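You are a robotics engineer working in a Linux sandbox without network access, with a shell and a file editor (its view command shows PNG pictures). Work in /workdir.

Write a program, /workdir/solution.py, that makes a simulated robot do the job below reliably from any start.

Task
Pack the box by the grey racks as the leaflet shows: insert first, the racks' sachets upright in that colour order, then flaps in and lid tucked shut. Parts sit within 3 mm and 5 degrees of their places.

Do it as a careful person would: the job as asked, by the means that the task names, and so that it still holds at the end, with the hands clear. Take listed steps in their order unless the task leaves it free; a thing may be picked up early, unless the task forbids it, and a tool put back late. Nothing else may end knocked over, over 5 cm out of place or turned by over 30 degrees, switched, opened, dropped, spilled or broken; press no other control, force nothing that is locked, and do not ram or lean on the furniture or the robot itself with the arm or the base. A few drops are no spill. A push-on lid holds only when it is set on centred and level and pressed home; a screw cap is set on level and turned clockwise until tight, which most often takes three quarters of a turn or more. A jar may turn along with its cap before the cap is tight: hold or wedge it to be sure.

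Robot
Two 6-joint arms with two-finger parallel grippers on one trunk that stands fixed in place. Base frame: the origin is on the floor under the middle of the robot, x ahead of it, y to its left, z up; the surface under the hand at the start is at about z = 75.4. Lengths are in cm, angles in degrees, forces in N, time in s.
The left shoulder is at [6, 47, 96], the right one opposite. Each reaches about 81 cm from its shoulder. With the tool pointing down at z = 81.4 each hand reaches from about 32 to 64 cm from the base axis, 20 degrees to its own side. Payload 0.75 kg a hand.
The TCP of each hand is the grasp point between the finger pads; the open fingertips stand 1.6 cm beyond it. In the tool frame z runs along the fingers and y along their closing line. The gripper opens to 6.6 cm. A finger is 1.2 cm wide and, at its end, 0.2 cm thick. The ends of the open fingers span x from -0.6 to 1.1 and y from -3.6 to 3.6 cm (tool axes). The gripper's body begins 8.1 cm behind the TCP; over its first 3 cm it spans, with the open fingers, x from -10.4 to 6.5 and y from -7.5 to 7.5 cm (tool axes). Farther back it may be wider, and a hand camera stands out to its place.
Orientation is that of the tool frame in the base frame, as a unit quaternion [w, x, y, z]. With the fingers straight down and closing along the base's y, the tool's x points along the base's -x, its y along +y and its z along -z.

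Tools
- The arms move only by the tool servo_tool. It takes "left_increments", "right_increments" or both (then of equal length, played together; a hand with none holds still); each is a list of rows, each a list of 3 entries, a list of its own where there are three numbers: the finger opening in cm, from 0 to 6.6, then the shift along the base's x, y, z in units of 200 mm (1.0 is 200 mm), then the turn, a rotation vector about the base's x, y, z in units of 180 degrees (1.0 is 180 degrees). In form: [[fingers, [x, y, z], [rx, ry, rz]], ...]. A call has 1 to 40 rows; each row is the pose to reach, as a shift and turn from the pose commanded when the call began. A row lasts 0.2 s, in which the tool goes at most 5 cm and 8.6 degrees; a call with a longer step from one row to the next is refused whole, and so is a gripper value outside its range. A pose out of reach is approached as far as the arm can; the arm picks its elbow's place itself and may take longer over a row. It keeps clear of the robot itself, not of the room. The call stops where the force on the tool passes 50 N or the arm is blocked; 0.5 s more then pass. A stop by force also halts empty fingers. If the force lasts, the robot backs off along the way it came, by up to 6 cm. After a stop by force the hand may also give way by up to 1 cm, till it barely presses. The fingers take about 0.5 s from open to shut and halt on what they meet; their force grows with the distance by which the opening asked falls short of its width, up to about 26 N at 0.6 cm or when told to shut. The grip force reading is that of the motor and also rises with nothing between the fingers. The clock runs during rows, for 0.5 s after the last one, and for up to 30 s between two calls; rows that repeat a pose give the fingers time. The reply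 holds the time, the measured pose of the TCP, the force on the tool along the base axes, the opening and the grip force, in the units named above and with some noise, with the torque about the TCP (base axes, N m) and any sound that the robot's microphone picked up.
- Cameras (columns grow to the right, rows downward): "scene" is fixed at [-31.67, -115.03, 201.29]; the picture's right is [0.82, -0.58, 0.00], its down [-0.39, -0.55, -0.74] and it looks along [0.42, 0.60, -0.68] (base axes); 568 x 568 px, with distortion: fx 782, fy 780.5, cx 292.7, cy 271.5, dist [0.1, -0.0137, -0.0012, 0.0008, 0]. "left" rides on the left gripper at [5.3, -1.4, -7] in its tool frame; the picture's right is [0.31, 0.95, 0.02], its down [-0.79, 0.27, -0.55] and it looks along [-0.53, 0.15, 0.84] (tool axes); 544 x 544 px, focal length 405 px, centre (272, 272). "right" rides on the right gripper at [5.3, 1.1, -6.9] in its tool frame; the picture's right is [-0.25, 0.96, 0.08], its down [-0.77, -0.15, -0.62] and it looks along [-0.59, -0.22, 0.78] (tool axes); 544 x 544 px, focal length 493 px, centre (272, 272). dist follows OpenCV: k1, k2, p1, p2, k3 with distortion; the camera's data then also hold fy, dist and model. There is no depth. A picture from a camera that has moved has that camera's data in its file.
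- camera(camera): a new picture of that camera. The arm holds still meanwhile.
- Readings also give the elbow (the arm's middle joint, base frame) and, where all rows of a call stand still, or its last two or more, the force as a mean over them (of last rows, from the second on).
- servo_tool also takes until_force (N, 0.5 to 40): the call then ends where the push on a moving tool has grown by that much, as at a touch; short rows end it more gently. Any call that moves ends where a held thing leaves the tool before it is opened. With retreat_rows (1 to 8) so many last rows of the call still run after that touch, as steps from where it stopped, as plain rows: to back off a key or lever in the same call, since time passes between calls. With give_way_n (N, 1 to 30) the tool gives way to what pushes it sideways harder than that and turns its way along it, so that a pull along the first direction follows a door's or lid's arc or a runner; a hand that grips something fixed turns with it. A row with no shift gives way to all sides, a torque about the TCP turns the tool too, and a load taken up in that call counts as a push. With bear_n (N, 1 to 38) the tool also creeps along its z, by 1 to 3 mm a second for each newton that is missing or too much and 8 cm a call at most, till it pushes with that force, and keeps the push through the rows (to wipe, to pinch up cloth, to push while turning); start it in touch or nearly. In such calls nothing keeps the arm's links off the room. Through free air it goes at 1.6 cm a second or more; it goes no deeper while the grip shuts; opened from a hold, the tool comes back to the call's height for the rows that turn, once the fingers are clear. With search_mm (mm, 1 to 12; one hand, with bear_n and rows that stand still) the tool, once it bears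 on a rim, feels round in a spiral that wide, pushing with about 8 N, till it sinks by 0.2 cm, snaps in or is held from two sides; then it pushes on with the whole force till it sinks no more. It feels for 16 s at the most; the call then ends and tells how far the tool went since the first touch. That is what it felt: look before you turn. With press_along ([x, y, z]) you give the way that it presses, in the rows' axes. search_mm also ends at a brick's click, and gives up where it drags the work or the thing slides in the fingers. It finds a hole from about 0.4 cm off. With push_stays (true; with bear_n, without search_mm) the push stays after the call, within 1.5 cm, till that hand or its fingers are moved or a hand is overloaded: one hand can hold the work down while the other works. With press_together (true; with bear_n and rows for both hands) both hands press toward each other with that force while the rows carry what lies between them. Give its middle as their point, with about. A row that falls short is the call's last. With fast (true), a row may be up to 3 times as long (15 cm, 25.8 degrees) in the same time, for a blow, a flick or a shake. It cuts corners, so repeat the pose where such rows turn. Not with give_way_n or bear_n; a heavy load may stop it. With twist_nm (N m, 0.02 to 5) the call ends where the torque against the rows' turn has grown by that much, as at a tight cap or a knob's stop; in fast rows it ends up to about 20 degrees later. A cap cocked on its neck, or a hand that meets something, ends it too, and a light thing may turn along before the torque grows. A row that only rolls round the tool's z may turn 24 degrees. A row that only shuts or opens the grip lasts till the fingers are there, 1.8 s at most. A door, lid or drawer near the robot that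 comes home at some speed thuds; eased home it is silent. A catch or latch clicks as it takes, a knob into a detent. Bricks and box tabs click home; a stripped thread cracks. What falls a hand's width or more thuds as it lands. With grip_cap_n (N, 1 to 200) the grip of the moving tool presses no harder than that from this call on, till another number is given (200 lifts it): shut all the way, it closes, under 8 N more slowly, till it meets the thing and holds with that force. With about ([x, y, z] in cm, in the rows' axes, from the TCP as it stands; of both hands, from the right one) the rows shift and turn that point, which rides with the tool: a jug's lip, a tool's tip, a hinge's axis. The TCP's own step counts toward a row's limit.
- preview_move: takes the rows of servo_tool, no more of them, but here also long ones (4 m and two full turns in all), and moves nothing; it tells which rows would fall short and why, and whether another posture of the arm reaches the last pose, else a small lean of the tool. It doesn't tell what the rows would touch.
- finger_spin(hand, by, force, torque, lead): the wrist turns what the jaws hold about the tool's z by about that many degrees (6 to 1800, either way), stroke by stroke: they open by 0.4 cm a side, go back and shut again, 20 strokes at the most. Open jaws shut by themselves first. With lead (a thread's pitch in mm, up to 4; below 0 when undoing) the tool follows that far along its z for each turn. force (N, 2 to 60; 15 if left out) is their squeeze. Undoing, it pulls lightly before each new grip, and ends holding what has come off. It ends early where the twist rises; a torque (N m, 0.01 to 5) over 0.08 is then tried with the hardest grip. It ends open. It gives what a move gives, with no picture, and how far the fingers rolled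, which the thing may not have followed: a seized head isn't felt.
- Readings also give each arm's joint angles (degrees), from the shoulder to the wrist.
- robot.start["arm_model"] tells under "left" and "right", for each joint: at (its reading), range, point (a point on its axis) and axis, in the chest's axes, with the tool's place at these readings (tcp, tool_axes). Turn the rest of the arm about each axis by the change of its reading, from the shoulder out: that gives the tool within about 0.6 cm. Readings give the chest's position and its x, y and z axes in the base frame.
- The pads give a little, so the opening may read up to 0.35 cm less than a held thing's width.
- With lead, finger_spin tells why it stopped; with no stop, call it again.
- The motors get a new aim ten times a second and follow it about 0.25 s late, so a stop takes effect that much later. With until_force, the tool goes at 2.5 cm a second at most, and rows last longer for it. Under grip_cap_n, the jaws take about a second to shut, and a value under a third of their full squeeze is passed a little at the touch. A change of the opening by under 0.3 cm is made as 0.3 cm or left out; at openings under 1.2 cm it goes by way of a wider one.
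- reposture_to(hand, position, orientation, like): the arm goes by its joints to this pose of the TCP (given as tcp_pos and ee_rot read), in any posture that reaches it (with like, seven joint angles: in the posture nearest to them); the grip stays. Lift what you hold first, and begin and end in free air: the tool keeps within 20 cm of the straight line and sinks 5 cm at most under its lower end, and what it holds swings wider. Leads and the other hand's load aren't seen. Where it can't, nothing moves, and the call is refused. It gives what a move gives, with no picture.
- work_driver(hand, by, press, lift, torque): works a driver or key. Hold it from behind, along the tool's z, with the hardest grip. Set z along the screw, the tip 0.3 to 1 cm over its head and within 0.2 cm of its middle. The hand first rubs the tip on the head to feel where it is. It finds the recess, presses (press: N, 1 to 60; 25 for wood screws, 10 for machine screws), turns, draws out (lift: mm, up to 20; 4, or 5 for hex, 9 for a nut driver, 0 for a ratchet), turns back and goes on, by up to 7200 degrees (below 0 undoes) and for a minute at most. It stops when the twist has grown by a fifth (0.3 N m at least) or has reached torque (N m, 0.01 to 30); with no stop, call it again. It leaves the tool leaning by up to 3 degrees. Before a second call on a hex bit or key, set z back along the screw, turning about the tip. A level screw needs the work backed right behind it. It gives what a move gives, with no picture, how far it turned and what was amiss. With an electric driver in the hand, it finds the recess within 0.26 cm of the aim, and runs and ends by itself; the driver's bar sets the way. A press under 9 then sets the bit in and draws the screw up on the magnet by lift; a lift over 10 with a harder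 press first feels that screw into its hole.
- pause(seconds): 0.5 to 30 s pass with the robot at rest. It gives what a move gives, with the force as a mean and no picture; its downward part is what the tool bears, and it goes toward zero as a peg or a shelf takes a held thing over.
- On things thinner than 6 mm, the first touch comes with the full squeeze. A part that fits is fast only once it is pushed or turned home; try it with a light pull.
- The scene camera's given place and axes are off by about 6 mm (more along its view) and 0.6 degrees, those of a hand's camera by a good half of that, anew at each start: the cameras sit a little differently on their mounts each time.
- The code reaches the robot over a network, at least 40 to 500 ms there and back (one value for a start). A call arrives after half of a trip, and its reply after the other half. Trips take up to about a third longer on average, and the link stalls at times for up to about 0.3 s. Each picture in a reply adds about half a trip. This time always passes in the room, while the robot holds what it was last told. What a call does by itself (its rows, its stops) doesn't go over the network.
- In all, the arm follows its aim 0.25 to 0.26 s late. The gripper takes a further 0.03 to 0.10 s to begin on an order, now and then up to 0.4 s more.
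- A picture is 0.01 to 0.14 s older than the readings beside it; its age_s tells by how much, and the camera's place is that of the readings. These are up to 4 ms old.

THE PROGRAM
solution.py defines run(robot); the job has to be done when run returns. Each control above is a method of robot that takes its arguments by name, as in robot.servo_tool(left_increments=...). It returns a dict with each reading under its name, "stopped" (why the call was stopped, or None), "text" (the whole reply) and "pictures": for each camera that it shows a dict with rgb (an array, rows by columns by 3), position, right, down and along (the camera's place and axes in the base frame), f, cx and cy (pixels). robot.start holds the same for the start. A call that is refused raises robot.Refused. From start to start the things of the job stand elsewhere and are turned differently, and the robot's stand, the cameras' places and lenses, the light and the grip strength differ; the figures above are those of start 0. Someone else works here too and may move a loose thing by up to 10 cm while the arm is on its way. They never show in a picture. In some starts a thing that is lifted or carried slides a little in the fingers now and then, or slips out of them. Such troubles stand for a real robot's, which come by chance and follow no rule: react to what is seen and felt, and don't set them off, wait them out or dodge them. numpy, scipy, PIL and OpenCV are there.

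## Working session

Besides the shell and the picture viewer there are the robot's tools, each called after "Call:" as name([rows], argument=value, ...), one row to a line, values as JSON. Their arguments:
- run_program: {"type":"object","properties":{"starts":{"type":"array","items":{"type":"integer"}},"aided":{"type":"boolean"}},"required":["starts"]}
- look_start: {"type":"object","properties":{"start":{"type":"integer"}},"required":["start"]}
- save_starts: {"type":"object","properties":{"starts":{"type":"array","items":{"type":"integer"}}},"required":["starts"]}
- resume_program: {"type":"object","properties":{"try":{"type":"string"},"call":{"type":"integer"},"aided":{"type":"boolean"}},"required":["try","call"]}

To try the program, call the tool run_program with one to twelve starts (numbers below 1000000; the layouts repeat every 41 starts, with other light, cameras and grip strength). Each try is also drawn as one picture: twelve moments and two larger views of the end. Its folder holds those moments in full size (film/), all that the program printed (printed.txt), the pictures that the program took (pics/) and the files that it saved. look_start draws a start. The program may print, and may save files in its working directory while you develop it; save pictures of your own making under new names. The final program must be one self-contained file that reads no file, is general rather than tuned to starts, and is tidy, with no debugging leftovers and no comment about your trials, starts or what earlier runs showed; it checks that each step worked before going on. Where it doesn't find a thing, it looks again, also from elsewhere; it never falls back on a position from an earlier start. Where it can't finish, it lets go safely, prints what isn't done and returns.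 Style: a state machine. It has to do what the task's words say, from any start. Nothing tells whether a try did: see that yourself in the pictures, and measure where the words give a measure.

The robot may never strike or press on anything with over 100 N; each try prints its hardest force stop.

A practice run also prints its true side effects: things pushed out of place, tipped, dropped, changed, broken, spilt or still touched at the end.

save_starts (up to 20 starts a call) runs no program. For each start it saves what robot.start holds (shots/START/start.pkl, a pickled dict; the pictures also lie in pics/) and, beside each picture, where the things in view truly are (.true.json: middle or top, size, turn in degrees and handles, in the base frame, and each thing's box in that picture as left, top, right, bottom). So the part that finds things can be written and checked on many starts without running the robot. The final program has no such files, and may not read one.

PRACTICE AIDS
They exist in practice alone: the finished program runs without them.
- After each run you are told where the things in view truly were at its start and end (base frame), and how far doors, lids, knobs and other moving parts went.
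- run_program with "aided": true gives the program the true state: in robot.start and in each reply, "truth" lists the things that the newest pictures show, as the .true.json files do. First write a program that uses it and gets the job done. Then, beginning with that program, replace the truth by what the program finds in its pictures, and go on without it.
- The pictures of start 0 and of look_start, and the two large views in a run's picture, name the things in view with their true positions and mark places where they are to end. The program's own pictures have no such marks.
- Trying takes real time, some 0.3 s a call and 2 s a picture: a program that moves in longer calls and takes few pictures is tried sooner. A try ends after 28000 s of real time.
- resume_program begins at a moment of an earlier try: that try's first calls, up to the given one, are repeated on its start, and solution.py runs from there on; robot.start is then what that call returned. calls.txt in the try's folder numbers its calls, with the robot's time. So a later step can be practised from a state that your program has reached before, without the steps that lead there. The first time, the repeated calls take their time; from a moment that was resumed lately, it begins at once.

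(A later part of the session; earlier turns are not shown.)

```bash
cd /workdir && sed -n 1,420p src/70_job.py
```

```text
# ---------------------------------------------------------------- the job

GRIP_CAP = 9
SACHET_BITE, SACHET_HOVER, SACHET_CARRY = 1.2, 8.6, 10.3
SACHET_LEAN, RELEASE_OPENING = 2.4, 0.9
LID_ANGLES = np.r_[0:50, 50:130:2]


class Job:
    """The state machine. Each state is a method that gives the name of the next one."""

    def __init__(self, robot):
        self.rig = Rig(robot)
        self.world, self.scene = self.rig.world, Scene(self.rig)
        self.sachet = self.hand = self.grip = self.pitch = self.taken_at = self.left_at = None
        self.visits = Counter()

    def planner(self):
        scene = self.scene
        front = min(scene.where(rack)[0, 3] for rack in scene.racks.values()) - 4
        return Planner(self.rig.arms, self.world.scale, scene.leaflet_block(), scene.part_blocks(headroom=9), front)

    def insert_top(self):
        T = self.world.thing("insert")
        return pose((0, 0, wrap(yaw_of(T) + 25, 180) - 25), T[:3, 3] + (0, 0, RIB_TOP * self.world.scale))

    def seat(self, sachet):
        """The pose in which a sachet is to end."""
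        insert = self.scene.insert_in_box
        return self.scene.in_box(shift(y=insert[1, 3]) @ box_seat(sachet.slot) @ rot_z(yaw_of(insert)))

    def packed(self):
        return [sachet for sachet in self.scene.sachets if sachet.status == "packed"]

    def held(self):
        return self.world.hand(self.hand) @ self.grip

    def take_up(self, hand, T, outline):
        self.hand, self.taken_at = hand, self.world.hand(hand)
        self.grip = inv(self.taken_at) @ T
        self.scene.loads[hand] = placed(self.grip, outline)

    def let_go(self, opening):
        self.left_at = self.held()
        self.rig.grip(self.hand, opening)
        self.grip, self.scene.loads[self.hand] = None, np.zeros((0, 4))

    def free_hands(self):
        return HANDS if self.grip is None else (OTHER[self.hand],)

    def sight_box(self, picture):
        before = self.scene.box
        if not self.scene.spot("box", picture, 12):
            raise Trouble("the box can't be seen")
        by, turn = gap(before, self.scene.box)
        if norm(by) > 2 or norm(turn) > 10:
            raise Trouble("the box has moved")

    def survey(self):
        scene = self.scene = Scene(self.rig)
        self.rig.go_both({hand: [shift(27, SIDE[hand] * 21, 106) @ pointing(0, -8)] for hand in HANDS},
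                         opening=6.6, grip_cap_n=GRIP_CAP)
        for hand in HANDS:
            scene.find_rack(hand)
        order = scene.read_leaflet()
        left, right = (scene.where(scene.racks[hand])[:3, 3] for hand in HANDS)
        first = scene.find("box", HANDS[::-1], (left + right) / 2 + (7, 0, 0))
        for hand in (first, OTHER[first]):
            scene.locate("box", hand, 26, -SIDE[hand] * 10, -8)
            scene.locate("box", hand, 27, -SIDE[hand] * 65, 22)
            scene.park(hand)
        scene.find("insert", ["left"], left + (14, 0, 0))
        scene.sachets = scene.find_sachets("left") + scene.find_sachets("right")
        for sachet, colour in zip(scene.sachets, name_colours([sachet.hue for sachet in scene.sachets], 2)):
            sachet.colour = colour
        scene.sachets.sort(key=lambda sachet: order.index(sachet.colour))
        for slot, sachet in enumerate(scene.sachets):
            sachet.slot = slot
        note(order, [s.colour[0] + s.hand[0] for s in scene.sachets])  #D
        return "place_box"

    def place_box(self):
        """Slide the box to where both hands reach into it."""
        scene, scale = self.scene, self.world.scale
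        moves = [(sachet.hand, scene.top_of(sachet), scaled(box_seat(sachet.slot), scale))
                 for sachet in scene.sachets if sachet.status != "packed"]
        if "insert" in scene.known:
            moves.append(("left", self.insert_top(), shift(z=RIB_TOP)))
        plan = self.planner().place_for(scene.box, moves, self.free_hands(), 6 if self.packed() else 1)
        if not plan:
            return "next_step"
        hand, route = plan
        note('  plan', hand, route[-1][:2, 3], float(yaw_of(route[-1])))  #D
        before = scene.box
        scene.park(OTHER[hand])
        if norm(gap(before, scene.locate("box", hand))[0]) > 1:
            raise Trouble("the box has moved")
        scene.travel(hand, moved(wall_grip(scene.box, scale, hand), (0, 0, 6)), opening=6.6)
        self.sight_box(scene.look(hand))
        grips = [wall_grip(T, scale, hand) for T in [scene.box] + route]
        self.rig.move(hand, moved(grips[0], (0, 0, 4)), opening=3)
        self.rig.settle(hand, grips[0], (0.5, 0.35, 0.3))
        self.rig.grip(hand, 0, grip_cap_n=GRIP_CAP)
        self.rig.move(hand, *[moved(T, (0, 0, 0.3)) for T in grips], speed=6)
        self.rig.move(hand, grips[-1], speed=4)
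        self.rig.grip(hand, 3)
        self.rig.move(hand, moved(grips[-1], (0, 0, 6)))
        self.world.put("box", route[-1], 1)
        if norm(gap(route[-1], scene.locate("box", hand))[0]) > 2:
            raise Trouble("the box didn't come along")
        scene.park(hand)
        return "next_step"

    def next_step(self):
        scene = self.scene
        if scene.insert_in_box is None:
            return "set_insert" if self.grip is not None else "take_insert" if "insert" in scene.known else "check_insert"
        self.sachet = next((sachet for sachet in scene.sachets if sachet.status != "packed"), None)
        if self.sachet:
            return {"racked": "take_sachet", "held": "set_sachet", "lost": "check_sachet"}[self.sachet.status]
        return "check_flaps" if scene.lid == LID_OPEN else "check_lid"

    def take_insert(self):
        """Grip the insert across its five middle ribs, no deeper than lets the fingers open between them."""
        scene, world, scale = self.scene, self.world, self.world.scale
        scene.locate("insert", "left", 24, yaw_of(self.insert_top()))
        pitch, _ = self.planner().pitch_for("left", self.insert_top(), scene.in_box(shift(z=RIB_TOP)), scene.box)
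        span = (4 * RIB_PITCH + 0.55) * scale
        bite = RIB_TOP - RIB_FLANK + finger_depth(0.52, pitch)
        scene.travel("left", tips_at(self.insert_top() @ shift(-2.5), 0, pitch, -2.5), opening=span + 0.35)
        if not world.measure("insert", scene.look("left"), INSERT, 0.65, (12, 8, 5, 3, 2)):
            raise Trouble("the insert isn't under the hand")
        top = self.insert_top() @ shift(0.25)
        self.rig.move("left", *[tips_at(top, 0, pitch, depth) for depth in (-3.7, -2.2)], speed=4.5, rest=0)
        self.rig.settle("left", tips_at(top, 0, pitch, -0.9), (0.25, 0.12, 0.3))
        self.rig.settle("left", tips_at(top, 0, pitch, bite), (0.3, 0.25, 0.12))
        width = self.rig.grip("left", 0, grip_cap_n=GRIP_CAP)
        note('  width', float(width), float(span), 'pitch', pitch)  #D
        if abs(width - span) > 0.4:
            self.rig.grip("left", min(width + 0.3, 6.6))
            raise Trouble("the fingers missed the insert's ribs")
        self.take_up("left", self.insert_top() @ shift(z=-RIB_TOP * scale),
                     balls_at(lattice(np.linspace(-5, 5, 4), np.linspace(-6.8, 6.8, 5), 0)))
        scene.known.discard("insert")
        self.rig.lift("left", 10.5, speed=8)
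        return "set_insert"

    def watch(self, hand, T, tool, headings=(82, 70, 58, 46, 35), pitches=(32, 22)):
        """Turn a hand's camera on the pose T from the box's side, clear of the other hand at the pose tool."""
        avoid = [block(shift(*ball[:3]), (0, 0, -8), (0, 0, 3), ball[3] + 1) for ball in placed(tool, BODY_BALLS)]
        views = [(distance, yaw_of(self.scene.box) - SIDE[hand] * heading, pitch)
                 for heading in headings for pitch in pitches for distance in (26, 30)]
        self.scene.face(hand, T[:3, 3], views, avoid)

    def set_insert(self):
        scene, world = self.scene, self.world

        def holding(height, back=0.0):
            return scene.in_box(shift(back, 0, height)) @ inv(self.grip)

        self.watch("right", scene.in_box(shift(z=7.5)), holding(7.5))
        self.sight_box(scene.look("right"))
        scene.travel("left", holding(11))
        for height in (9.4, 7.7):
            self.rig.settle("left", holding(height), (0.3, 0.3, 0.4))
            for hand, doubt in (("left", spread(0.2, 0.15, 0.2, 1, 3, 1)), ("right", spread(0.15, 0.05, 0.15, 0.5, 1, 0.5))):
                picture = scene.look(hand)
                fit = fit_shape(picture, INSERT, world.view(picture, self.held()), doubt, (6, 4, 3, 2, 1.5))
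                note('  held', hand, float(fit.support), fit.change); mark(picture, fit.pose, INSERT)  #D
                scene.spot("box", picture.without(apply(fit.pose, INSERT.points)))
                if fit.support > 0.6:
                    self.grip = inv(world.hand("left")) @ world.unview(picture, fit.pose)
                elif hand == "left":
                    raise Trouble("the insert isn't in the hand")
            compare(self, 'insert', self.held() @ shift(z=1.35))  #D
        self.rig.move("left", holding(8.8, 0.12), speed=6, rest=0)
        self.rig.settle("left", holding(7.2, 0.12), (0.1, 0.08, 0.3))
        self.rig.move("left", holding(5.7, 0.12), holding(4), holding(2.2), speed=4.5, rest=0)
        self.rig.settle("left", holding(0.6), (0.13, 0.3, 0.3))
        self.let_go(self.rig.arms["left"].width + 0.3)
        self.rig.lift("left", 1.2, speed=4.5, rest=0)
        if self.rig.grip("left", 6.6) < 6.45:
            note('  WEDGED')  #D
            self.rig.grip("left", self.rig.arms["left"].width - 0.3)
        self.rig.lift("left", 8)
        return "check_insert"

    def check_insert(self):
        scene, world = self.scene, self.world
        scene.shapes["box"] = OPEN_BOX
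        scene.face("left", scene.in_box(shift(z=4))[:3, 3],
                   [(distance, yaw_of(scene.box), pitch) for pitch in (-15, -8, 0, 8, 16) for distance in (24, 21, 19)])
        picture = scene.look("left")
        world.loosen("box", 0.2)
        self.sight_box(picture)
        floor = world.view(picture, scene.in_box(shift(z=BOX_FLOOR)))
        fit = fit_shape(picture, RIBS, floor, spread(0.15, 0.15, 0.1, 0.5, 0.5, 1), (4, 3, 2, 1.2))
        note('  insert in box', float(fit.support), fit.change); mark(picture, fit.pose, RIBS)  #D
        compare(self, 'insert', world.unview(picture, fit.pose) @ shift(z=1.35))  #D
        if fit.support < 0.6:
            return "seek_insert"
        scene.insert_in_box = nudged(np.eye(4), fit.change * [1, 1, 0, 0, 0, 1])
        return "next_step"

    def seek_insert(self):
        self.scene.find("insert", ["left"], self.left_at[:3, 3])
        return "take_insert"

    def sight_sachet(self, sachet, views, spans, least):
        scene, hand = self.scene, sachet.hand
        top = scene.top_of(sachet)
        scene.face(hand, top[:3, 3] - (0, 0, 1), [(d, yaw_of(top) + heading, p) for d, heading, p in views])
        picture = scene.look(hand)
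        T, quality = search_sachet(picture, sachet.hue, self.world.view(picture, top), spans)
        note('  sight', float(quality), difference(self.world.view(picture, top), T)); mark(picture, T)  #D
        if quality < least:
            scene.find_in_rack(sachet)
            raise Trouble(f"a {sachet.colour} sachet isn't where it was")
        sachet.sighting = Sighting(hand, picture.joints, T)

    def take_sachet(self):
        scene, world, sachet, hand = self.scene, self.world, self.sachet, self.sachet.hand
        self.pitch, _ = self.planner().pitch_for(hand, scene.top_of(sachet), self.seat(sachet), scene.box)
        if norm(gap(world.hand(OTHER[hand]), scene.box)[0][:2]) < 14:
            scene.park(OTHER[hand])
        slants = [(d, SIDE[hand] * heading, 8) for heading in (-55, -40, 55) for d in (22, 26)]
        self.sight_sachet(sachet, slants, (2.4, 1.5, 0, 0, 0, 8), 0.3)
        self.sight_sachet(sachet, itertools.product((17, 21, 25), [-SIDE[hand] * 15], (5, 15)), (0, 0.9, 0, 0, 0, 4), 0.15)
        top = scene.top_of(sachet)
        scene.travel(hand, tips_at(top, 0, self.pitch, -2.5), opening=2)
        self.rig.move(hand, tips_at(top, 0, self.pitch, -0.6), speed=5, rest=0)
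        self.pinch_sachet(hand, top, SACHET_BITE)
        return self.draw_out(hand, top)

    def pinch_sachet(self, hand, top, bite):
        self.rig.settle(hand, tips_at(top, 0, self.pitch, bite), (0.4, 0.25, 0.15))
        width = self.rig.grip(hand, 0, grip_cap_n=GRIP_CAP)
        note('  pitch', self.pitch, 'width', float(width))  #D
        if not self.rig.arms[hand].squeezes or width > 0.7:
            self.rig.grip(hand, width + RELEASE_OPENING)
            raise Trouble(f"the fingers missed a {self.sachet.colour} sachet")

    def draw_out(self, hand, top):
        self.sachet.status = "held"
        self.take_up(hand, top, balls_at(lattice(np.linspace(-4.7, 4.7, 5), 0, [0, -3, -6]), 0.2))
        self.grip[1, 3] = 0
        self.rig.lift(hand, 3, speed=5, rest=0)
        self.rig.lift(hand, self.seat(self.sachet)[2, 3] + SACHET_CARRY - self.held()[2, 3], speed=12, rest=0)
        return "set_sachet"

    def box_in(self, picture):
        """The box's pose as this one picture shows it."""
        self.sight_box(picture)
        return fit_shape(picture, OPEN_BOX, self.world.view(picture, self.scene.box), spread(0.1, 0.1, 0.08, 0.25, 0.25, 0.3),
                         (3, 2, 1.2)).pose

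    def sight_held(self, cov):
        """See with the other hand where the sachet hangs over the box. Takes and gives the doubt about that."""
        scene, world, hue, picture = self.scene, self.world, self.sachet.hue, self.rig.look(OTHER[self.hand])
        T, quality = search_sachet(picture, hue, world.view(picture, self.held()), (2, 0, 1.2, 0, 12, 0))
        if quality < 0.15:
            raise Trouble(f"the {self.sachet.colour} sachet can't be seen in the hand")
        before = scene.box
        over_box = inv(before) @ self.held()
        expected = self.box_in(scene.past_other_hand(picture).without(apply(T, SACHET_BODY))) @ scaled(over_box, 1 / world.scale)
        slip = difference(expected, T) * [1, 0, 1, 0, 1, 0]
        cov = cov + spread(*difference(before, scene.box)) + spread(*slip) * (norm(slip / [1, 1, 1, 9, 9, 9]) > 0.8)
        fit = fit_sachet(picture, hue, expected, cov + spread(0.03, 0.03, 0.03, 0.2, 0.2, 0.2), T)
        note('  held', float(quality), float(fit.support), fit.change); mark(picture, fit.pose, SACHET)  #D
        self.grip = inv(world.hand(self.hand)) @ scene.box @ nudged(over_box, fit.change)
        hang(self)  #D
        return fit.cov

    def lean(self):
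        """A sachet is set down leaning on the rib away from the others, as it would else topple farther."""
        return -SACHET_LEAN if self.sachet.slot == 9 else SACHET_LEAN

    def holding(self, height):
        """The tool pose that holds the sachet this far above its seat."""
        tall = SACHET_HEIGHT * self.world.scale
        return self.seat(self.sachet) @ shift(z=height - tall) @ rot_x(self.lean()) @ shift(z=tall) @ inv(self.grip)

    def set_sachet(self):
        """Measure the sachet over its slot from two sides, and lower it as far as the fingers have room."""
        hand, other = self.hand, OTHER[self.hand]
        middle = self.seat(self.sachet) @ shift(z=SACHET_HOVER - 5.5)
        self.watch(other, middle, self.holding(SACHET_HOVER), (48, 55, 40, 62), (27, 35))
        self.scene.travel(hand, self.holding(SACHET_CARRY), speed=12)
        self.rig.settle(hand, self.holding(SACHET_HOVER), (0.6, 0.6, 0.5))
        about_pinch = np.eye(6)
        about_pinch[1, 3] = -np.radians(SACHET_BITE)
        cov = self.sight_held(about_pinch @ spread(0.4, 0.2, 0.3, 5, 3, 5) @ about_pinch.T)
        self.watch(other, middle, self.holding(SACHET_HOVER))
        self.sight_held(cov)
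        self.rig.move(hand, self.holding(SACHET_HOVER - 1.8), self.holding(4.6), speed=5, rest=0)
        self.rig.settle(hand, self.holding(3.1), (0.25, 0.12, 0.3))
        hang(self)  #D
        self.rig.settle(hand, self.holding(0.05 + self.finger_lift(self.holding(0))), (0.11, 0.08, 0.17))
        trace(self, 'low')  #D
        return "release_sachet"

    def finger_lift(self, tool):
        """How much higher than at this pose the opened fingers must stay to clear neighbours, walls and flaps."""
        slot, taken, lifts = self.sachet.slot, [sachet.slot for sachet in self.packed()], [0.0]
        T = inv(self.seat(self.sachet)) @ tool
        for side in (1, -1):
            _, ys, zs = apply(T, (FINGER_BACK + (0, RELEASE_OPENING / 2, 0)) * (1, side, 1)).T / self.world.scale
            wall = BOX_Y - 0.12 - 4.5 * RIB_PITCH - side * self.scene.insert_in_box[1, 3]
            limits = [(RIB_PITCH + (0.1 if side * self.lean() > 0 else 0.3), 0)] * (slot - side in taken)
            limits += [(wall, 0.35), (wall + 1.3, 2.55)] * (slot - side not in range(10))
            lifts += [z - np.interp(y, side * ys, zs) for y, z in limits]
        return max(lifts)

    def release_sachet(self):
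        """Let go, then shut the fingers just above the seat: they take the sachet again if it hasn't sunk in."""
        hand, tool = self.hand, self.world.hand(self.hand)
        rise = self.seat(self.sachet)[2, 3] + SACHET_BITE - apply(tool, FINGERTIPS)[2]
        raised = moved(self.held(), (0, 0, rise))
        self.let_go(RELEASE_OPENING)
        self.sachet.status = "lost"
        self.rig.lift(hand, rise, speed=6, rest=0)
        self.rig.grip(hand, 0)
        trace(self, 'test')  #D
        if self.rig.arms[hand].squeezes:
            return self.draw_out(hand, raised)
        self.rig.lift(hand, 4, opening=1.8, rest=0)
        return "check_sachet"

    def look_into_box(self, heading, pitches):
        """A close picture of the sachets' tops, and the box's pose in it."""
        scene = self.scene
        views = [(distance, yaw_of(scene.box) + heading, pitch) for pitch in pitches for distance in (18, 20, 16)]
        scene.face(self.hand, self.seat(self.sachet)[:3, 3], views)
        picture = scene.look(self.hand)
        return picture, self.box_in(picture)

    def sight_ribs(self, picture, box):
        """Follow the insert, which has a little play in the box."""
        scene = self.scene
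        bodies = [apply(box @ box_seat(slot), SACHET_BODY) for slot in range(self.sachet.slot + 1)]
        fit = fit_shape(picture.without(*bodies), RIBS, box @ scene.insert_in_box @ shift(z=BOX_FLOOR),
                        spread(0.08, 0.12, 0.02, 0.1, 0.1, 0.5), (4, 3, 2, 1.2))
        note('  ribs', float(fit.support), fit.count, fit.change)  #D
        if fit.support > 0.7:
            scene.insert_in_box = nudged(scene.insert_in_box, fit.change * [1, 1, 0, 0, 0, 1])

    def check_sachet(self):
        """Measure from above and from the side where the sachet's top edge has come to rest."""
        scene, sachet = self.scene, self.sachet
        self.world.loosen("box", 0.1)
        picture, box = self.look_into_box(0, (-15, -5, 5, 15, 25))
        self.sight_ribs(picture, box)
        seat = scaled(inv(scene.box) @ self.seat(sachet), 1 / self.world.scale)
        across, edge = top_edge(picture, sachet.hue, box @ seat)
        mark(picture, box @ seat @ shift(y=across), _TOP)  #D
        picture, box = self.look_into_box(-90 * SIDE[self.hand], (0, 8, 16, 24, 32))
        T, border = search_sachet(picture, sachet.hue, box @ seat @ shift(y=across), (0, 0, 0.5, 0, 2, 0))
        along_slot, ends = side_edges(picture, sachet.hue, T)
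        sachet.offset = along_slot * (ends > 0.13), across
        mark(picture, T @ shift(along_slot)); top_note(self, sachet, edge, border, ends)  #D
        if edge < 0.15 or border < 0.15:
            return "seek_sachet"
        if abs(across) > 0.58 or (abs(sachet.offset[0]) > 0.36 and sachet.retaken < 1):
            return "retake_sachet"
        sachet.status = "packed"
        return "next_step"

    def retake_sachet(self):
        """Take a sachet that stands wrongly in the box by its top edge."""
        scene, sachet, hand = self.scene, self.sachet, self.hand
        sachet.retaken += 1
        top = self.seat(sachet) @ shift(*sachet.offset)
        self.pitch, _ = self.planner().pitch_for(hand, top, top, scene.box)
        scene.travel(hand, tips_at(top, 0, self.pitch, -5), opening=RELEASE_OPENING)
        self.rig.move(hand, tips_at(top, 0, self.pitch, -2.6), speed=5)
        self.rig.settle(hand, tips_at(top, 0, self.pitch, -1.0), (0.3, 0.12, 0.3))
        self.pinch_sachet(hand, top, SACHET_BITE - min(self.finger_lift(tips_at(top, 0, self.pitch, SACHET_BITE)), 0.6))
        return self.draw_out(hand, top)

    def seek_sachet(self):
        if not self.scene.find_in_rack(self.sachet):
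            raise Trouble(f"a {self.sachet.colour} sachet is neither in its slot nor in its rack")
        self.sachet.status = "racked"
        return "next_step"

    def push(self, hand, *poses, speed=2.5, touching=True, **how):
        """Move in touch with the box, going on where the robot takes a card that springs away for a lost load."""
        for _ in range(4):
            if not self.rig.go(hand, *poses, speed=speed, touching=touching, **how):
                tell(self, hand)  #D
                return
            here = self.world.hand(hand)
            poses = poses[np.argmin([norm(gap(here, T)[0]) for T in poses]):]
        raise Trouble(f"the {hand} hand can't get on")

    def open_flaps(self, picture):
        """The hands on whose sides a flap still stands up."""
        box = self.world.view(picture, self.scene.box)
        support = {hand: max(edge_support(picture, Shape(flap_parts(SIDE[hand], angle)[0], step=0.2), box)
                             for angle in range(100, 130, 3)) for hand in HANDS}
        note('  flaps', np.array(list(support.values())))  #D
        return [hand for hand in HANDS if support[hand] > 0.6]

    def check_flaps(self):
        scene = self.scene
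        scene.park("right")
        scene.locate("box", "left", 26, yaw_of(scene.box), 0)
        sachets(self)  #D
        return "fold_flaps" if scene.shapes["box"] is OPEN_BOX or self.open_flaps(scene.look("left")) else "lower_lid"

    def fold_flaps(self):
        """Fold both flaps at once, so that the box isn't pushed aside."""
        scene = self.scene
        closing = Closing(scene.box, self.world.scale)
        for hand in HANDS:
            self.rig.grip(hand, 0)
            scene.travel(hand, closing.flap(hand, 10, 11), closing.flap_sweep(hand)[0])
        scene.shapes["box"] = BOX_AND_LID
```

```bash
cd /workdir && sed -n 420,600p src/70_job.py
```

```text
        scene.shapes["box"] = BOX_AND_LID
        self.rig.go_both({hand: closing.flap_sweep(hand)[1:] for hand in HANDS}, speed=2.5, touching=True)
        tell(self, 'left'); tell(self, 'right')  #D
        for hand in HANDS:
            self.push(hand, closing.flap(hand, 5.7, 9), closing.flap(hand, 9, 13), speed=6)
        return "check_flaps"

    def lower_lid(self):
        """Draw the lid forward while both flaps are held in, then crease its hinge."""
        scene, closing = self.scene, Closing(self.scene.box, self.world.scale)
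        scene.travel("left", moved(closing.hook(127, y=12), (0, 0, 3)), opening=6.6)
        self.rig.grip("right", 0)
        scene.travel("right", closing.flap("right", 7.5, 11))
        self.push("right", *closing.flap_sweep("right")[1:])
        scene.shapes["box"], scene.lid = BOX_BODY, 70
        self.push("left", closing.hook(127), closing.hook(100), closing.hook(82, 6.5), closing.drawing(6.6, 27, 8.6), speed=6)
        for opening, lean, z in ((6.6, 27, 6.7), (5.8, 33, 6.7), (5, 36, 6.7), (4, 35, 6.6), (4, 35, 6.1)):
            self.push("left", closing.drawing(opening, lean, z), opening=opening)
        self.push("right", closing.flap("right", 5.7, 7.5), closing.flap("right", 10, 8.5), closing.over_lid(11, 16),
                  closing.over_lid(4.5, 16), closing.over_lid(4.5, 12.3), speed=6)
        self.push("left", closing.drawing(4, 35, 7.3), closing.drawing(4, 35, 8, 10), speed=4)
        self.push("left", closing.drawing(4, 5, 14, 17), speed=16)
        self.push("right", closing.over_lid(4.5, 7.7), speed=4)
        self.push("right", closing.over_lid(4.5, 14), speed=6)
        scene.lid = 30
        return "check_lid"

    def sight_lid(self, heading, pitch):
        """For each of LID_ANGLES, how well one view bears out the lid, and a tuck flap that sticks out from it."""
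        scene = self.scene
        views = [(distance, yaw_of(scene.box) + heading - less, pitch) for less in (0, 15, 30) for distance in (26, 23, 30)]
        scene.face("right", scene.in_box(shift(-1, 0, 7))[:3, 3], views)
        picture = scene.look("right")
        self.world.loosen("box", 0.4)
        self.sight_box(picture)
        box = self.world.view(picture, scene.box)
        return [(edge_support(picture, Shape(lid_parts(angle, TUCK_OPEN)[0][:3]), box),
                 max(edge_support(picture, Shape(lid_parts(angle, bend)[0][3:]), box) for bend in range(31, 44, 3)))
                for angle in LID_ANGLES]

    def check_lid(self):
        self.scene.park("left")
        support, out = np.mean([self.sight_lid(30, 15), self.sight_lid(75, 30)], axis=0).T
        best = np.argmax(support + 0.5 * np.maximum(out, 0.55))
        note('  lid', LID_ANGLES[best], float(support[best]), 'out', float(out[best])); truly(self); sachets(self)  #D
        if support[best] < 0.55:
            raise Trouble("the lid can't be made out")
        lid = self.scene.lid = LID_ANGLES[best]
        if lid > 12 or out[best] > 0.62:
            return "lower_lid" if lid > 50 else "tuck_lid"
        return "press_lid" if lid > 1 or not self.visits["press_lid", None] else "finish"

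    def box_under_lid(self):
        """The box's pose as the right hand sees it from close by, judged by the lid that its far finger holds down."""
        scene, world, picture = self.scene, self.world, self.scene.look("right")
        finger = apply(inv(scene.box) @ world.hand("right"), (0.76, -TUCK_OPENING / 2, 1.6)) / world.scale
        fits = []
        for x in np.arange(-2, 1, 0.3):
            radius, _, height = finger - LID_HINGE - (x, 0, 0)
            expected = world.view(picture, scene.in_box(shift(x) @ lid_pose(np.degrees(np.arctan2(height, -radius)))))
            fits.append(fit_shape(picture, LID, expected, spread(0.3, 0.5, 0.15, 1, 1, 2), (12, 8, 5, 3, 2)))
        fit = max(fits, key=lambda fit: fit.support)
        lid = world.unview(picture, fit.pose)
        box = pose((0, 0, yaw_of(lid)), lid[:3, 3]) @ shift(*-LID_HINGE * world.scale)
        note('  UNDER', np.array([f.support for f in fits]), difference(scene.box, box), 'far', apply(inv(lid) @ scene.box, finger * world.scale), 'angle', turn_of(inv(box) @ lid)); mark(picture, fit.pose, LID)  #D
        return box

    def tuck_lid(self):
        """With a backstop behind the box, bend the tuck flap by its edge, then lead it in by its face."""
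        scene, world, closing = self.scene, self.world, Closing(self.scene.box, self.world.scale)
        yaw = self.planner().backstop_yaw(scene.box)
        scene.travel("right", closing.astride(-6.5, 15, 6, aside=4), opening=TUCK_OPENING)
        self.rig.grip("left", 0)
        scene.travel("left", closing.backstop(yaw, 2, 6, 5))
        self.rig.move("left", closing.backstop(yaw, 1.8, 0, 1.5), speed=8)
        self.rig.settle("left", closing.backstop(yaw, 1.6), (0.6, 0.4, 0.25))
        self.push("left", closing.backstop(yaw, -0.7))
        self.push("right", closing.astride(-8.3, 11, 6), closing.astride(-8.3, 8.5, 6), speed=5)
        box, stop = self.box_under_lid(), world.hand("left")

        def astride(*place):
            """The box goes along with the backstop, which gives way a little more than its arm's readings tell."""
            given = apply(inv(box) @ world.hand("left"), closing.FLANK) - apply(inv(box) @ stop, closing.FLANK)
            return Closing(box @ shift(1.25 * given[0]), world.scale).astride(*place)

        self.rig.settle("right", astride(-6.8, 8.1, 6), (0.4, 0.25, 0.2))
        tell(self, 'right')  #D
        self.push("right", astride(-6.2, 8.1, 6), astride(-5.6, 7.9, 11), astride(-5, 7.8, 12), touching=False)
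        self.push("left", stop)
        for place in ((-4.6, 7.8, 12), (-4.75, 7.5, 7.5), (-4.8, 6.8, 7)):
            for _ in range(4):
                self.push("right", astride(*place), touching=False)
                ahead, _, above = apply(rot_z(-yaw_of(box)), gap(astride(*place), world.hand("right"))[0])
                if abs(ahead) < 0.13 and abs(above) < 0.3:
                    break
        self.push("right", astride(-5.4, 6.9, 3))
        self.push("right", astride(-6.5, 7.5, 6), astride(-8.3, 8, 6), astride(-8.3, 13, 6), speed=4)
        self.push("left", closing.backstop(yaw, 1.5), closing.backstop(yaw, 2, 10, 5), speed=6)
        return "check_lid"

    def press_lid(self):
        closing = Closing(self.scene.box, self.world.scale)
        self.scene.travel("right", closing.astride(-4.1, 11, 0, 2), opening=2)
        self.push("right", closing.astride(-4.1, 8.5, 0, 2), closing.astride(-4.1, 5.8, 0, 2))
        self.push("right", closing.astride(-4.1, 11, 0, 2), speed=6)
        return "check_lid"

    def finish(self):
        for hand in HANDS:
            self.scene.park(hand)
        print("The box is packed and shut.")
        return "done"

    def raise_hands(self):
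        for hand, arm in self.rig.arms.items():
            if hand in self.free_hands() and arm.squeezes:
                self.rig.grip(hand, min(arm.width + 1.5, 6.6))
            here = self.world.hand(hand)
            self.rig.go(hand, moved(here, (0, 0, max(self.world.table + 16 - here[2, 3], 0))), speed=6)

    def recover(self):
        """Get the hands clear, and find out what they still hold and where the box stands."""
        scene = self.scene
        if not scene.sachets:
            return "survey"
        if self.grip is not None and not self.rig.arms[self.hand].squeezes:
            self.let_go(self.rig.arms[self.hand].width)
            if self.sachet:
                self.sachet.status = "lost"
        self.raise_hands()
        hand = max(self.free_hands(), key=lambda hand: SIDE[hand] * scene.box[1, 3])
        scene.park(OTHER[hand])
        self.world.loosen("box", 0.3)
        scene.locate("box", hand)
        scene.park(hand)
        return "place_box" if scene.shapes["box"] in (EMPTY_BOX, OPEN_BOX) else "next_step"

    def put_back(self):
        if self.grip is not None:
            self.scene.park(OTHER[self.hand])
            self.scene.travel(self.hand, moved(self.taken_at, (0, 0, 8)), speed=10)
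            self.rig.go(self.hand, moved(self.taken_at, (0, 0, 0.3)), speed=4)
            self.let_go(min(self.rig.arms[self.hand].width + 0.7, 6.6))

    def give_up(self):
        scene = self.scene
        for step in (self.put_back, self.raise_hands):
            try:
                step()
            except (Trouble, self.rig.robot.Refused) as trouble:
                print(f"{step.__name__}: {trouble}")
        undone = ["the insert isn't in the box"] * (scene.insert_in_box is None)
        undone += [f"{10 - len(self.packed())} of 10 sachets aren't packed"] * (len(self.packed()) < 10)
        print("Not done:", "; ".join(undone + ["the lid isn't tucked shut"]) + ".")
        return "done"

    def run(self, state="survey"):
        while state != "done":
            snapshot(self, state)  #D
            self.visits[state, self.sachet] += 1
            if state != "next_step" and self.visits[state, self.sachet] > (10 if state.startswith("check") else 6):
                state = "give_up"
            try:
                state = getattr(self, state)()
            except (Trouble, self.rig.robot.Refused) as trouble:
                print(f"{state}: {trouble}")
                note('TROUBLE', trouble)  #D
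                state = "recover"
        snapshot(self, state)  #D


def run(robot):
    Job(robot).run()
```

```bash
cd /workdir && cat src/50_plan.py && sed -n 1,164p src/20_shapes.py
```

```text
# ---------------------------------------------------------------- keeping clear
# What moves is a set of balls (x, y, z, radius); what stands is a list of rounded blocks.

FINGER_BALLS = np.array([[0.27, 0.2, 1.2, 0.5], [0.1, 0.5, 0, 0.9], [0, 0.9, -1.8, 1.5], [0, 1.5, -4.5, 2.2]])
BODY_BALLS = np.array([[0, 5.5, -9.5, 2.4], [0, -5.5, -9.5, 2.4], [0, 2, -9.3, 2.8], [0, -2, -9.3, 2.8],
                       [5.8, 0, -8.2, 2.9], [0, 0, -13.5, 4], [0, 0, -19, 4.5], [-5, 0, -12, 2.8], [-8.2, 0, -10.8, 3.1]])
PITCHES = (20, 25, 30, 35, 40, 45, 50)
TUCK_OPENING = 4.6


def block(T, low, high, radius=0.0):
    return inv(T @ shift(*np.add(low, high) / 2)), np.subtract(high, low) / 2, radius


def placed(T, balls):
    return np.column_stack([apply(T, balls[:, :3]), balls[:, 3]])


def balls_at(points, radius=0.0):
    return np.insert(points, 3, radius, axis=1)


def hand_balls(opening):
    fingers = FINGER_BALLS + [0, opening / 2, 0, 0]
    return np.vstack([BODY_BALLS, fingers, fingers * [1, -1, 1, 1]])


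def clearance(balls, blocks):
    """The least distance from the balls to the blocks; leading axes of balls stand for separate cases."""
    least = np.full(balls.shape[:-2], np.inf)
    for to_block, half, radius in blocks:
        out = np.abs(apply(to_block, balls[..., :3])) - half
        distance = norm(np.maximum(out, 0)) + np.minimum(out.max(-1), 0) - radius
        least = np.minimum(least, (distance - balls[..., 3]).min(-1))
    return least


def lack(value, wanted):
    return np.maximum(wanted - value, 0) ** 2


def scaled(T, scale):
    return moved(T, (scale - 1) * T[:3, 3])


def tips_at(T, yaw, pitch, depth=0.0):
    """The tool pose that puts the middle of the fingertips this far below T's origin."""
    return T @ shift(z=-depth) @ pointing(yaw, pitch) @ shift(*-FINGERTIPS)


def finger_depth(thickness, pitch):
    """How deep the middle of the fingertips lies below the level at which a finger has grown so thick."""
    return (thickness - 0.23) / 0.43 * np.cos(np.radians(pitch + 11.5)) - 0.49 * np.sin(np.radians(pitch))


def between(A, B, step=1.5):
    by, turn = gap(A, B)
    count = int(max(norm(by) / step, norm(turn) / (5 * step))) + 1
    return [moved(A, part * by, part * turn) for part in np.arange(1, count + 1) / count]


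def along(poses, step=1.5):
    return [T for A, B in zip(poses, poses[1:]) for T in between(A, B, step)]


def lid_block(box, scale, angle=LID_OPEN):
    return block(box @ scaled(lid_pose(angle), scale), scale * np.array([-11.8, -7, -0.8]), scale * np.array([0, 7, 0.1]))


def box_balls(scale):
    rim = np.vstack([lattice([-BOX_X, BOX_X], np.linspace(-7, 7, 7), 2), lattice(np.linspace(-4, 4.5, 5), [-7, 7], 2),
                     lattice(np.linspace(-4, 4.5, 5), [-8.2, 8.2], 8.7)])
    lid = apply(lid_pose(LID_OPEN), lattice([-4, -7, -10.2], np.linspace(-7, 7, 5), 0))
    return balls_at(scale * np.vstack([rim, lid]))


def wall_grip(box, scale, hand):
    """The tool pose that pinches the box's front wall."""
    return tips_at(box @ shift(-5.15 * scale, SIDE[hand], BOX_Z * scale), -90 * SIDE[hand], 20, 2.0)


class Closing:
    """The tool poses for closing a box. Places are nominal and in the box's axes."""

    RIGHT_TURN = rot_x(25) @ pointing(-15, 35)
    FLANK = (1.2, -1.15, -0.55)

    def __init__(self, box, scale):
        self.box, self.scale = box, scale
        self.line = np.clip(3 - box[1, 3], -1, 3)    # along which the two hands work against each other

    def touch(self, place, turn, point):
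        """The tool pose with this turn that puts a point of the tool at the place."""
        return self.box @ shift(*self.scale * np.array(place)) @ turn @ inv(shift(*point))

    def straddle(self, hand, place, opening, lean, pitch):
        """One finger behind the other, the near one at the place, the hand leaning toward the robot."""
        turn = rot_y(-lean) @ pointing(-90 * SIDE[hand], pitch)
        return self.touch(place, turn, (0.76, -SIDE[hand] * opening / 2, 1.6))

    def flap(self, hand, y, z):
        """Shut fingertips by the flap on the hand's own side."""
        if hand == "left":
            return self.straddle(hand, (-2.6, y + np.clip(z - 7.1, 0, 0.7), z), 0, 15, 30)
        return self.touch((-3, -y, z), self.RIGHT_TURN, (0.76, 0, 1.6))

    def flap_sweep(self, hand):
        return [self.flap(hand, y, z) for y, z in ((9.8, 7.9), (7.2, 8.0), (6.3, 7.8), (5.8, 7.2), (5.7, 6.4))]

    def hook(self, angle, radius=7.0, y=6.9):
        """The open left hand, its far finger behind the side edge of the lid at this angle."""
        turn = pointing(-90 - np.clip(yaw_of(self.box) - 5, 0, 20), 42)
        return self.touch(apply(lid_pose(angle), [-radius, y, 0]), turn, (0, 3.3, -1))

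    def drawing(self, opening, lean, z=6.7, y=5.8):
        """The left hand's near finger on its flap and the far one behind the lid."""
        return self.straddle("left", (-1.4, y, z), opening, lean, 20)

    def over_lid(self, y, z):
        return self.touch((-1.5, -y, z), self.RIGHT_TURN, FINGERTIPS)

    def astride(self, x, z, lean, opening=TUCK_OPENING, aside=0.0):
        """The right hand's near finger before the tuck flap and the far one over the lid."""
        return self.straddle("right", (x, self.line - 1.2 - aside, z), opening, lean, 38)

    def backstop(self, yaw, behind, aside=0.0, above=0.0):
        """The left hand's shut fingers, their flank by the lid's hinge."""
        return self.touch(LID_HINGE + (behind, self.line + aside, above), pointing(yaw, 40), self.FLANK)

    def extremes(self):
        return {"left": [self.hook(127), self.backstop(-95, 2)],
                "right": [self.flap("right", 10, 11), self.astride(-7.4, 13, 9), self.astride(-4.8, 6.6, 0)]}


class Planner:
    """Chooses where the box should stand, how it gets there and how steeply each part is held."""

    def __init__(self, arms, scale, leaflet, standing, front):
        self.arms, self.scale, self.leaflet, self.front = arms, scale, leaflet, front
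        self.standing = standing + [leaflet]

    def strain(self, hand, poses, blocks):
        """How badly these tool poses lack reach or room."""
        reach = min(self.arms[hand].slack_in_reach(T) for T in poses)
        room = clearance(np.vstack([placed(T, BODY_BALLS) for T in poses]), blocks)
        return 3 * lack(reach, 2.5) + 100 * lack(reach, 0.8) + 2 * lack(room, 2.0)

    def pitch_for(self, hand, source, target, box):
        """The best pitch for taking a part from source to target, and its cost."""
        blocks = [self.leaflet, lid_block(box, self.scale)]
        costs = [self.strain(hand, [tips_at(T, 0, pitch, depth) for T in (source, target) for depth in (1, -9)], blocks)
                 + ((pitch - 20) / 18) ** 2 for pitch in PITCHES]
        return PITCHES[np.argmin(costs)], min(costs)

    def backstop_yaw(self, box):
        """The more the fingers come from behind, the less the box can wedge them upward."""
        closing, best = Closing(box, self.scale), min(-108, -90 - yaw_of(box))
        return min(np.arange(best, -65, 4), key=lambda yaw: ((yaw - best) / 40) ** 2
                   + self.strain("left", [closing.backstop(yaw, 4)], [self.leaflet]))

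    def slide(self, box, goal, hands):
        """The hand and the poses by which the box is best slid to the goal, and the cost."""
        by, turn = gap(box, goal)
        outline, options = box_balls(self.scale), []
        wanted = min(1.5, clearance(placed(box, outline), self.standing))
        for x, y, part in itertools.product((0.5, 0, 1), (0.5, 0, 1), (0.5, 0, 1)):
            route = [box, moved(box, by * [x, y, 0], part * turn), goal]
            way = along(route, 2)
            room = clearance(np.array([placed(T, outline) for T in way]), self.standing).min()
            options.append((3 * lack(room, wanted) + 0.02 * len(way), route, way))
            if room >= wanted:
                break
        cost, route, way = min(options, key=lambda option: option[0])
        strain, _, hand = min((self.strain(hand, [wall_grip(T, self.scale, hand) for T in [box @ shift(z=5)] + way],
                                           [self.leaflet]), -SIDE[hand] * box[1, 3], hand) for hand in hands)
        return hand, route[1:], cost + strain

    def work_cost(self, box, moves):
        """How awkward the job is with the box here; moves lists (hand, source, target in the box)."""
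        costs = [self.pitch_for(hand, source, box @ target, box)[1] for hand, source, target in moves]
        closing = sum(self.strain(hand, poses, [self.leaflet]) for hand, poses in Closing(box, self.scale).extremes().items())
        return max(costs, default=0) + 0.1 * sum(costs) + 0.5 * closing

    def standing_cost(self, outlines):
        return (2 * lack(clearance(outlines, self.standing), 1.8) + 0.2 * lack(clearance(outlines, [self.leaflet]), 4)
                + 0.5 * lack(outlines[..., 0].min(-1), self.front))

    def place_for(self, box, moves, hands, gain):
        """The hand and the route that bring the box to a good place, or None if that doesn't gain so much."""
        spots, rough = lattice(np.arange(28, 58), np.arange(-16, 25), box[2, 3]), []
        for yaw in range(-60, 76, 5):
            cost = self.standing_cost(placed(rot_z(yaw), box_balls(self.scale)) + balls_at(spots)[:, None])
            cost += (yaw / 35) ** 2 + 0.03 * norm(spots - box[:3, 3])
            slacks = [self.arms[hand].span - norm(spots - self.arms[hand].shoulder + apply(
                tips_at(rot_z(yaw) @ target, 0, 35, -9), self.arms[hand].wrist)) for hand, _, target in moves]
            guess = cost + 0.4 * lack(np.min(slacks, axis=0, initial=9), 4.5)
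            rough += [(guess[i], cost[i], pose((0, 0, yaw), spots[i])) for i in np.argsort(guess)[[0, 1, 3, 6, 10, 16, 25]]]
        least = self.standing_cost(placed(box, box_balls(self.scale))) + (yaw_of(box) / 35) ** 2
        least, best = least + self.work_cost(box, moves) - gain, None
        for _, cost, goal in sorted(rough, key=lambda item: item[0])[:70]:
            if cost < least:
                cost += self.work_cost(goal, moves)
            if cost < least:
                hand, route, more = self.slide(box, goal, hands)
                if cost + more < least:
                    least, best = cost + more, (hand, route)
        return best

# ---------------------------------------------------------------- the things' shapes
# Sizes are nominal: the common scale of box, insert, racks and sachets is measured.
# Box axes: origin in the middle of its foot, x toward the lid's hinge, y to the left.

BOX_X, BOX_Y, BOX_Z = 5.2, 6.98, 6.6
LID_HINGE = np.array([5.21, 0.0, 6.75])
LID_LENGTH, TUCK_LENGTH, FLAP_LENGTH = 10.17, 1.93, 2.5
LID_OPEN, TUCK_OPEN, FLAP_OPEN = 115.0, 37.0, 118.0
RIB_PITCH, RIB_X, RIB_FLANK, RIB_TOP = 1.268, 2.2, 2.39, 2.7
INSERT_X, INSERT_Y = 4.88, 6.69
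SACHET_X, SACHET_HEIGHT = 4.62, 5.9
RACK_FLOOR, RACK_PITCH, BOX_FLOOR, SEAT_FLOOR = 0.82, 3.09, 0.16, 0.35
HUES = {"red": 1, "orange": 23, "yellow": 48, "green": 105, "purple": -78}
LEAFLET_Y, LEAFLET_TOP, LEAFLET_LEAN = 21.2, 30.6, 15.0
LEAFLET_CELL, LEAFLET_ROWS = 10.3, (27.5, 18.5, 9.55)


class Shape:
    """Straight edges to look for, and the parallelograms that may hide them."""

    def __init__(self, edges, faces=(), step=0.4):
        self.edges = edges = np.asarray(edges, float)
        span = edges[:, 1] - edges[:, 0]
        counts = np.maximum(1, np.rint(norm(span) / step)).astype(int)
        self.edge = np.repeat(np.arange(len(edges)), counts)
        part = np.concatenate([(np.arange(n) + 0.5) / n for n in counts])
        self.points = edges[self.edge, 0] + part[:, None] * span[self.edge]
        self.along = unit(span)[self.edge]
        self.faces = faces = np.asarray(faces, float).reshape(-1, 3, 3)
        u, v = faces[:, 1] - faces[:, 0], faces[:, 2] - faces[:, 0]
        self.corners = faces[:, 0]
        self.to_face = np.linalg.inv(np.stack([u, v, unit(np.cross(u, v))], 2))

    def hides(self, points, eye):
        a = np.einsum("fij,nfj->nfi", self.to_face, points[:, None] - self.corners)
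        b = np.einsum("fij,fj->fi", self.to_face, eye - self.corners)
        beyond = (a[..., 2] * b[:, 2] < 0) & (np.abs(a[..., 2]) > 0.07)
        hit = a[..., :2] + a[..., 2:] / (a[..., 2:] - b[:, 2:] + 1e-12) * (b[:, :2] - a[..., :2])
        return (beyond & ((hit > 0) & (hit < 1)).all(-1)).any(1)


def both_sides(items):
    items = np.asarray(items, float)
    return list(items) + list(items * [1, -1, 1])


def lid_pose(angle):
    """Axes of the lid in the box: origin on the hinge, the lid lying along -x."""
    return pose((0, angle, 0), LID_HINGE)


def tuck_pose(angle, bend):
    """Axes of the tuck flap in the box: origin on its crease, the flap lying along -x."""
    return lid_pose(angle) @ pose((0, -bend, 0), (-LID_LENGTH, 0, 0))


def flap_parts(side, angle):
    y = side * (BOX_Y - FLAP_LENGTH * np.cos(np.radians(angle)))
    z = BOX_Z + FLAP_LENGTH * np.sin(np.radians(angle))
    a, b, c, d = [-4.32, side * BOX_Y, 6.55], [-3.85, y, z], [4.52, y, z], [4.92, side * BOX_Y, 6.55]
    return [[a, b], [b, c], [c, d]], [[a, d, [a[0], y, z]]]


def lid_parts(angle, bend):
    hinge = LID_HINGE + [0, 6.88, 0]
    crease, tip, far = apply(tuck_pose(angle, bend), [[0, 6.9, 0], [-TUCK_LENGTH, 5.8, 0], [-TUCK_LENGTH, 6.9, 0]])
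    flip = np.array([1, -1, 1])
    return (both_sides([[hinge, crease]]) + [[crease, crease * flip], [tip, tip * flip]],
            [[hinge, hinge * flip, crease], [crease, crease * flip, far]])


BOX_WALLS = [np.multiply(wall, [BOX_X * side, BOX_Y * side, BOX_Z]) for side in (1, -1)
             for wall in ([[1, -1, 0], [1, 1, 0], [1, -1, 1]], [[-1, 1, 0], [1, 1, 0], [-1, 1, 1]])]


def box_shape(empty=False, lid=(LID_OPEN, TUCK_OPEN), flaps=(FLAP_OPEN, FLAP_OPEN)):
    """The box; a lid or flaps given as None are left out."""
    x, y, z = BOX_X, BOX_Y, BOX_Z
    edges = [[[-5.12, -y, z], [-5.12, y, z]], [[x, -y, 6.7], [x, y, 6.7]], [[-x, -y, 0], [-x, y, 0]]]
    edges += both_sides([[[-x, y, 6.55], [x, y, 6.55]], [[-x, y, 0], [-5.12, y, z]], [[x, y, 0], [x, y, z]],
                         [[-x, y + 0.08, 0.05], [x, y + 0.08, 0.05]]])
    faces = list(BOX_WALLS)
    if empty:
        edges += [[[x, -y, 0.1], [x, y, 0.1]]] + both_sides([[[-x, y - 0.08, 0.15], [x, y - 0.08, 0.15]]])
    parts = [flap_parts(side, angle) for side, angle in zip((1, -1), flaps or ())]
    for more_edges, more_faces in parts + ([lid_parts(*lid)] if lid else []):
        edges += more_edges
        faces += more_faces
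    return Shape(edges, faces)


def insert_shape(in_box=False):
    edges, faces = [], []
    for y, s in itertools.product(RIB_PITCH * np.arange(-5, 6), (1, -1)):
        top, flank, x = y + s * 0.11, y + s * 0.275, RIB_X
        edges += [[[-x, top, RIB_TOP], [x, top, RIB_TOP]], [[-x, flank, RIB_FLANK], [x, flank, RIB_FLANK]]]
        edges += [[[end, flank, 0.3], [end, flank, RIB_FLANK]] for end in (x, -x)]
        faces += [[[-x - 0.02, flank, 0], [x + 0.02, flank, 0], [-x - 0.02, flank, RIB_FLANK]],
                  [[-x, flank, RIB_FLANK], [x, flank, RIB_FLANK], [-x, top, RIB_TOP]]]
    for x in (INSERT_X, -INSERT_X):
        edges += [[[x, -INSERT_Y, 0.05], [x, INSERT_Y, 0.05]]]
        edges += both_sides([[[x, INSERT_Y, 0.05], [np.sign(x) * RIB_X, INSERT_Y, 0.05]]])
    return Shape(edges, faces + (BOX_WALLS if in_box else []), 0.5)


def on_leaflet(points):
    """Points on the leaflet's face, given as (to the left, up), in the axes of its foot."""
    return apply(rot_y(LEAFLET_LEAN), np.insert(np.asarray(points, float), 0, 0, axis=-1))


def leaflet_shape():
    edges = [[[left, 0.8], [left, LEAFLET_ROWS[0]]] for left in LEAFLET_CELL * np.arange(-1, 2)]
    edges += [[[left, 0], [left, LEAFLET_TOP]] for left in (LEAFLET_Y, -LEAFLET_Y)]
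    edges += [[[20.5, up], [-20.5, up]] for up in (0, LEAFLET_TOP) + LEAFLET_ROWS]
    return Shape(on_leaflet(edges), step=0.8)


def rack_seat(slot):
    """A sachet's pose in its rack. A sachet's origin is the middle of its top edge."""
    return shift(0, (2 - slot) * RACK_PITCH, RACK_FLOOR + SACHET_HEIGHT)


def box_seat(slot):
    return shift(0, (4.5 - slot) * RIB_PITCH, SEAT_FLOOR + SACHET_HEIGHT)


def sachet_shape():
    """A sachet's outline, whose long edges lie a little within its corners."""
    a, b, c, d = ([x * SACHET_X, 0, z] for x, z in ((-1, -5.8), (-1, -0.1), (1, -0.1), (1, -5.8)))
    return Shape([[a, b], [b, c], [c, d], [d, a]], step=0.3)


def finger_shape(opening):
    """The fingers' outline in tool axes, running so that the finger is always on the same side."""
    edges = np.array([[[1.203, 1.189, -0.6], [0.757, 0.231, 1.6]],
                      [[0.757, 0, 1.6], [-0.211, 0, 1.6]],
                      [[-0.211, 0, 1.6], [-1.502, 0.357, -2.0]]]) + [0, opening / 2, 0]
    return Shape(list(edges) + list(edges[:, ::-1] * [1, -1, 1]), step=0.15)


# Two convex pieces of a finger, from its gripping face outward (tool axes).
FINGER_PIECES = (
    [[0.76, 0, 1.6], [0.76, 0.23, 1.6], [-0.21, 0, 1.6], [1.85, 0.1, -3.7], [1.85, 2.55, -3.7], [-2.1, 0.5, -3.7]],
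    [[1.9, 0.2, -3.4], [1.9, 3.2, -3.4], [-2.1, 0.5, -3.7], [2.4, 0.4, -6.5], [2.4, 3.6, -6.5], [-3.3, 0.85, -7.0]],
)
FINGERTIPS = np.array([0.27, 0, 1.6])
FINGER_BACK = np.array([[0.76, 0.23, 1.6], [1.85, 2.55, -3.7]])

EMPTY_BOX = box_shape(empty=True)
OPEN_BOX = box_shape()
BOX_AND_LID = box_shape(flaps=None)
LID = Shape(*(apply(inv(lid_pose(0)), parts) for parts in lid_parts(0, TUCK_OPEN)), step=0.25)
BOX_BODY = Shape(box_shape(lid=None, flaps=None).edges, box_shape(lid=(12, TUCK_OPEN), flaps=None).faces)
INSERT = insert_shape()
RIBS = insert_shape(in_box=True)
LEAFLET = leaflet_shape()
SACHET = sachet_shape()
SACHET_BORDER = lattice(np.linspace(-4, 4, 30), 0, [-0.25, -0.45])
SACHET_BODY = lattice([-SACHET_X, SACHET_X], [-0.4, 0.4], [0, -SACHET_HEIGHT])

# Where the repeating edges of insert and leaflet would go on, had they been counted wrongly.
PAST_INSERT = Shape(both_sides([[[-RIB_X, y, RIB_TOP], [RIB_X, y, RIB_TOP]] for y in 6 * RIB_PITCH + np.array([-0.1, 0.2])]))
PAST_LEAFLET = Shape(both_sides(on_leaflet([[[23, up], [30, up]] for up in (0,) + LEAFLET_ROWS])), step=1.5)
```

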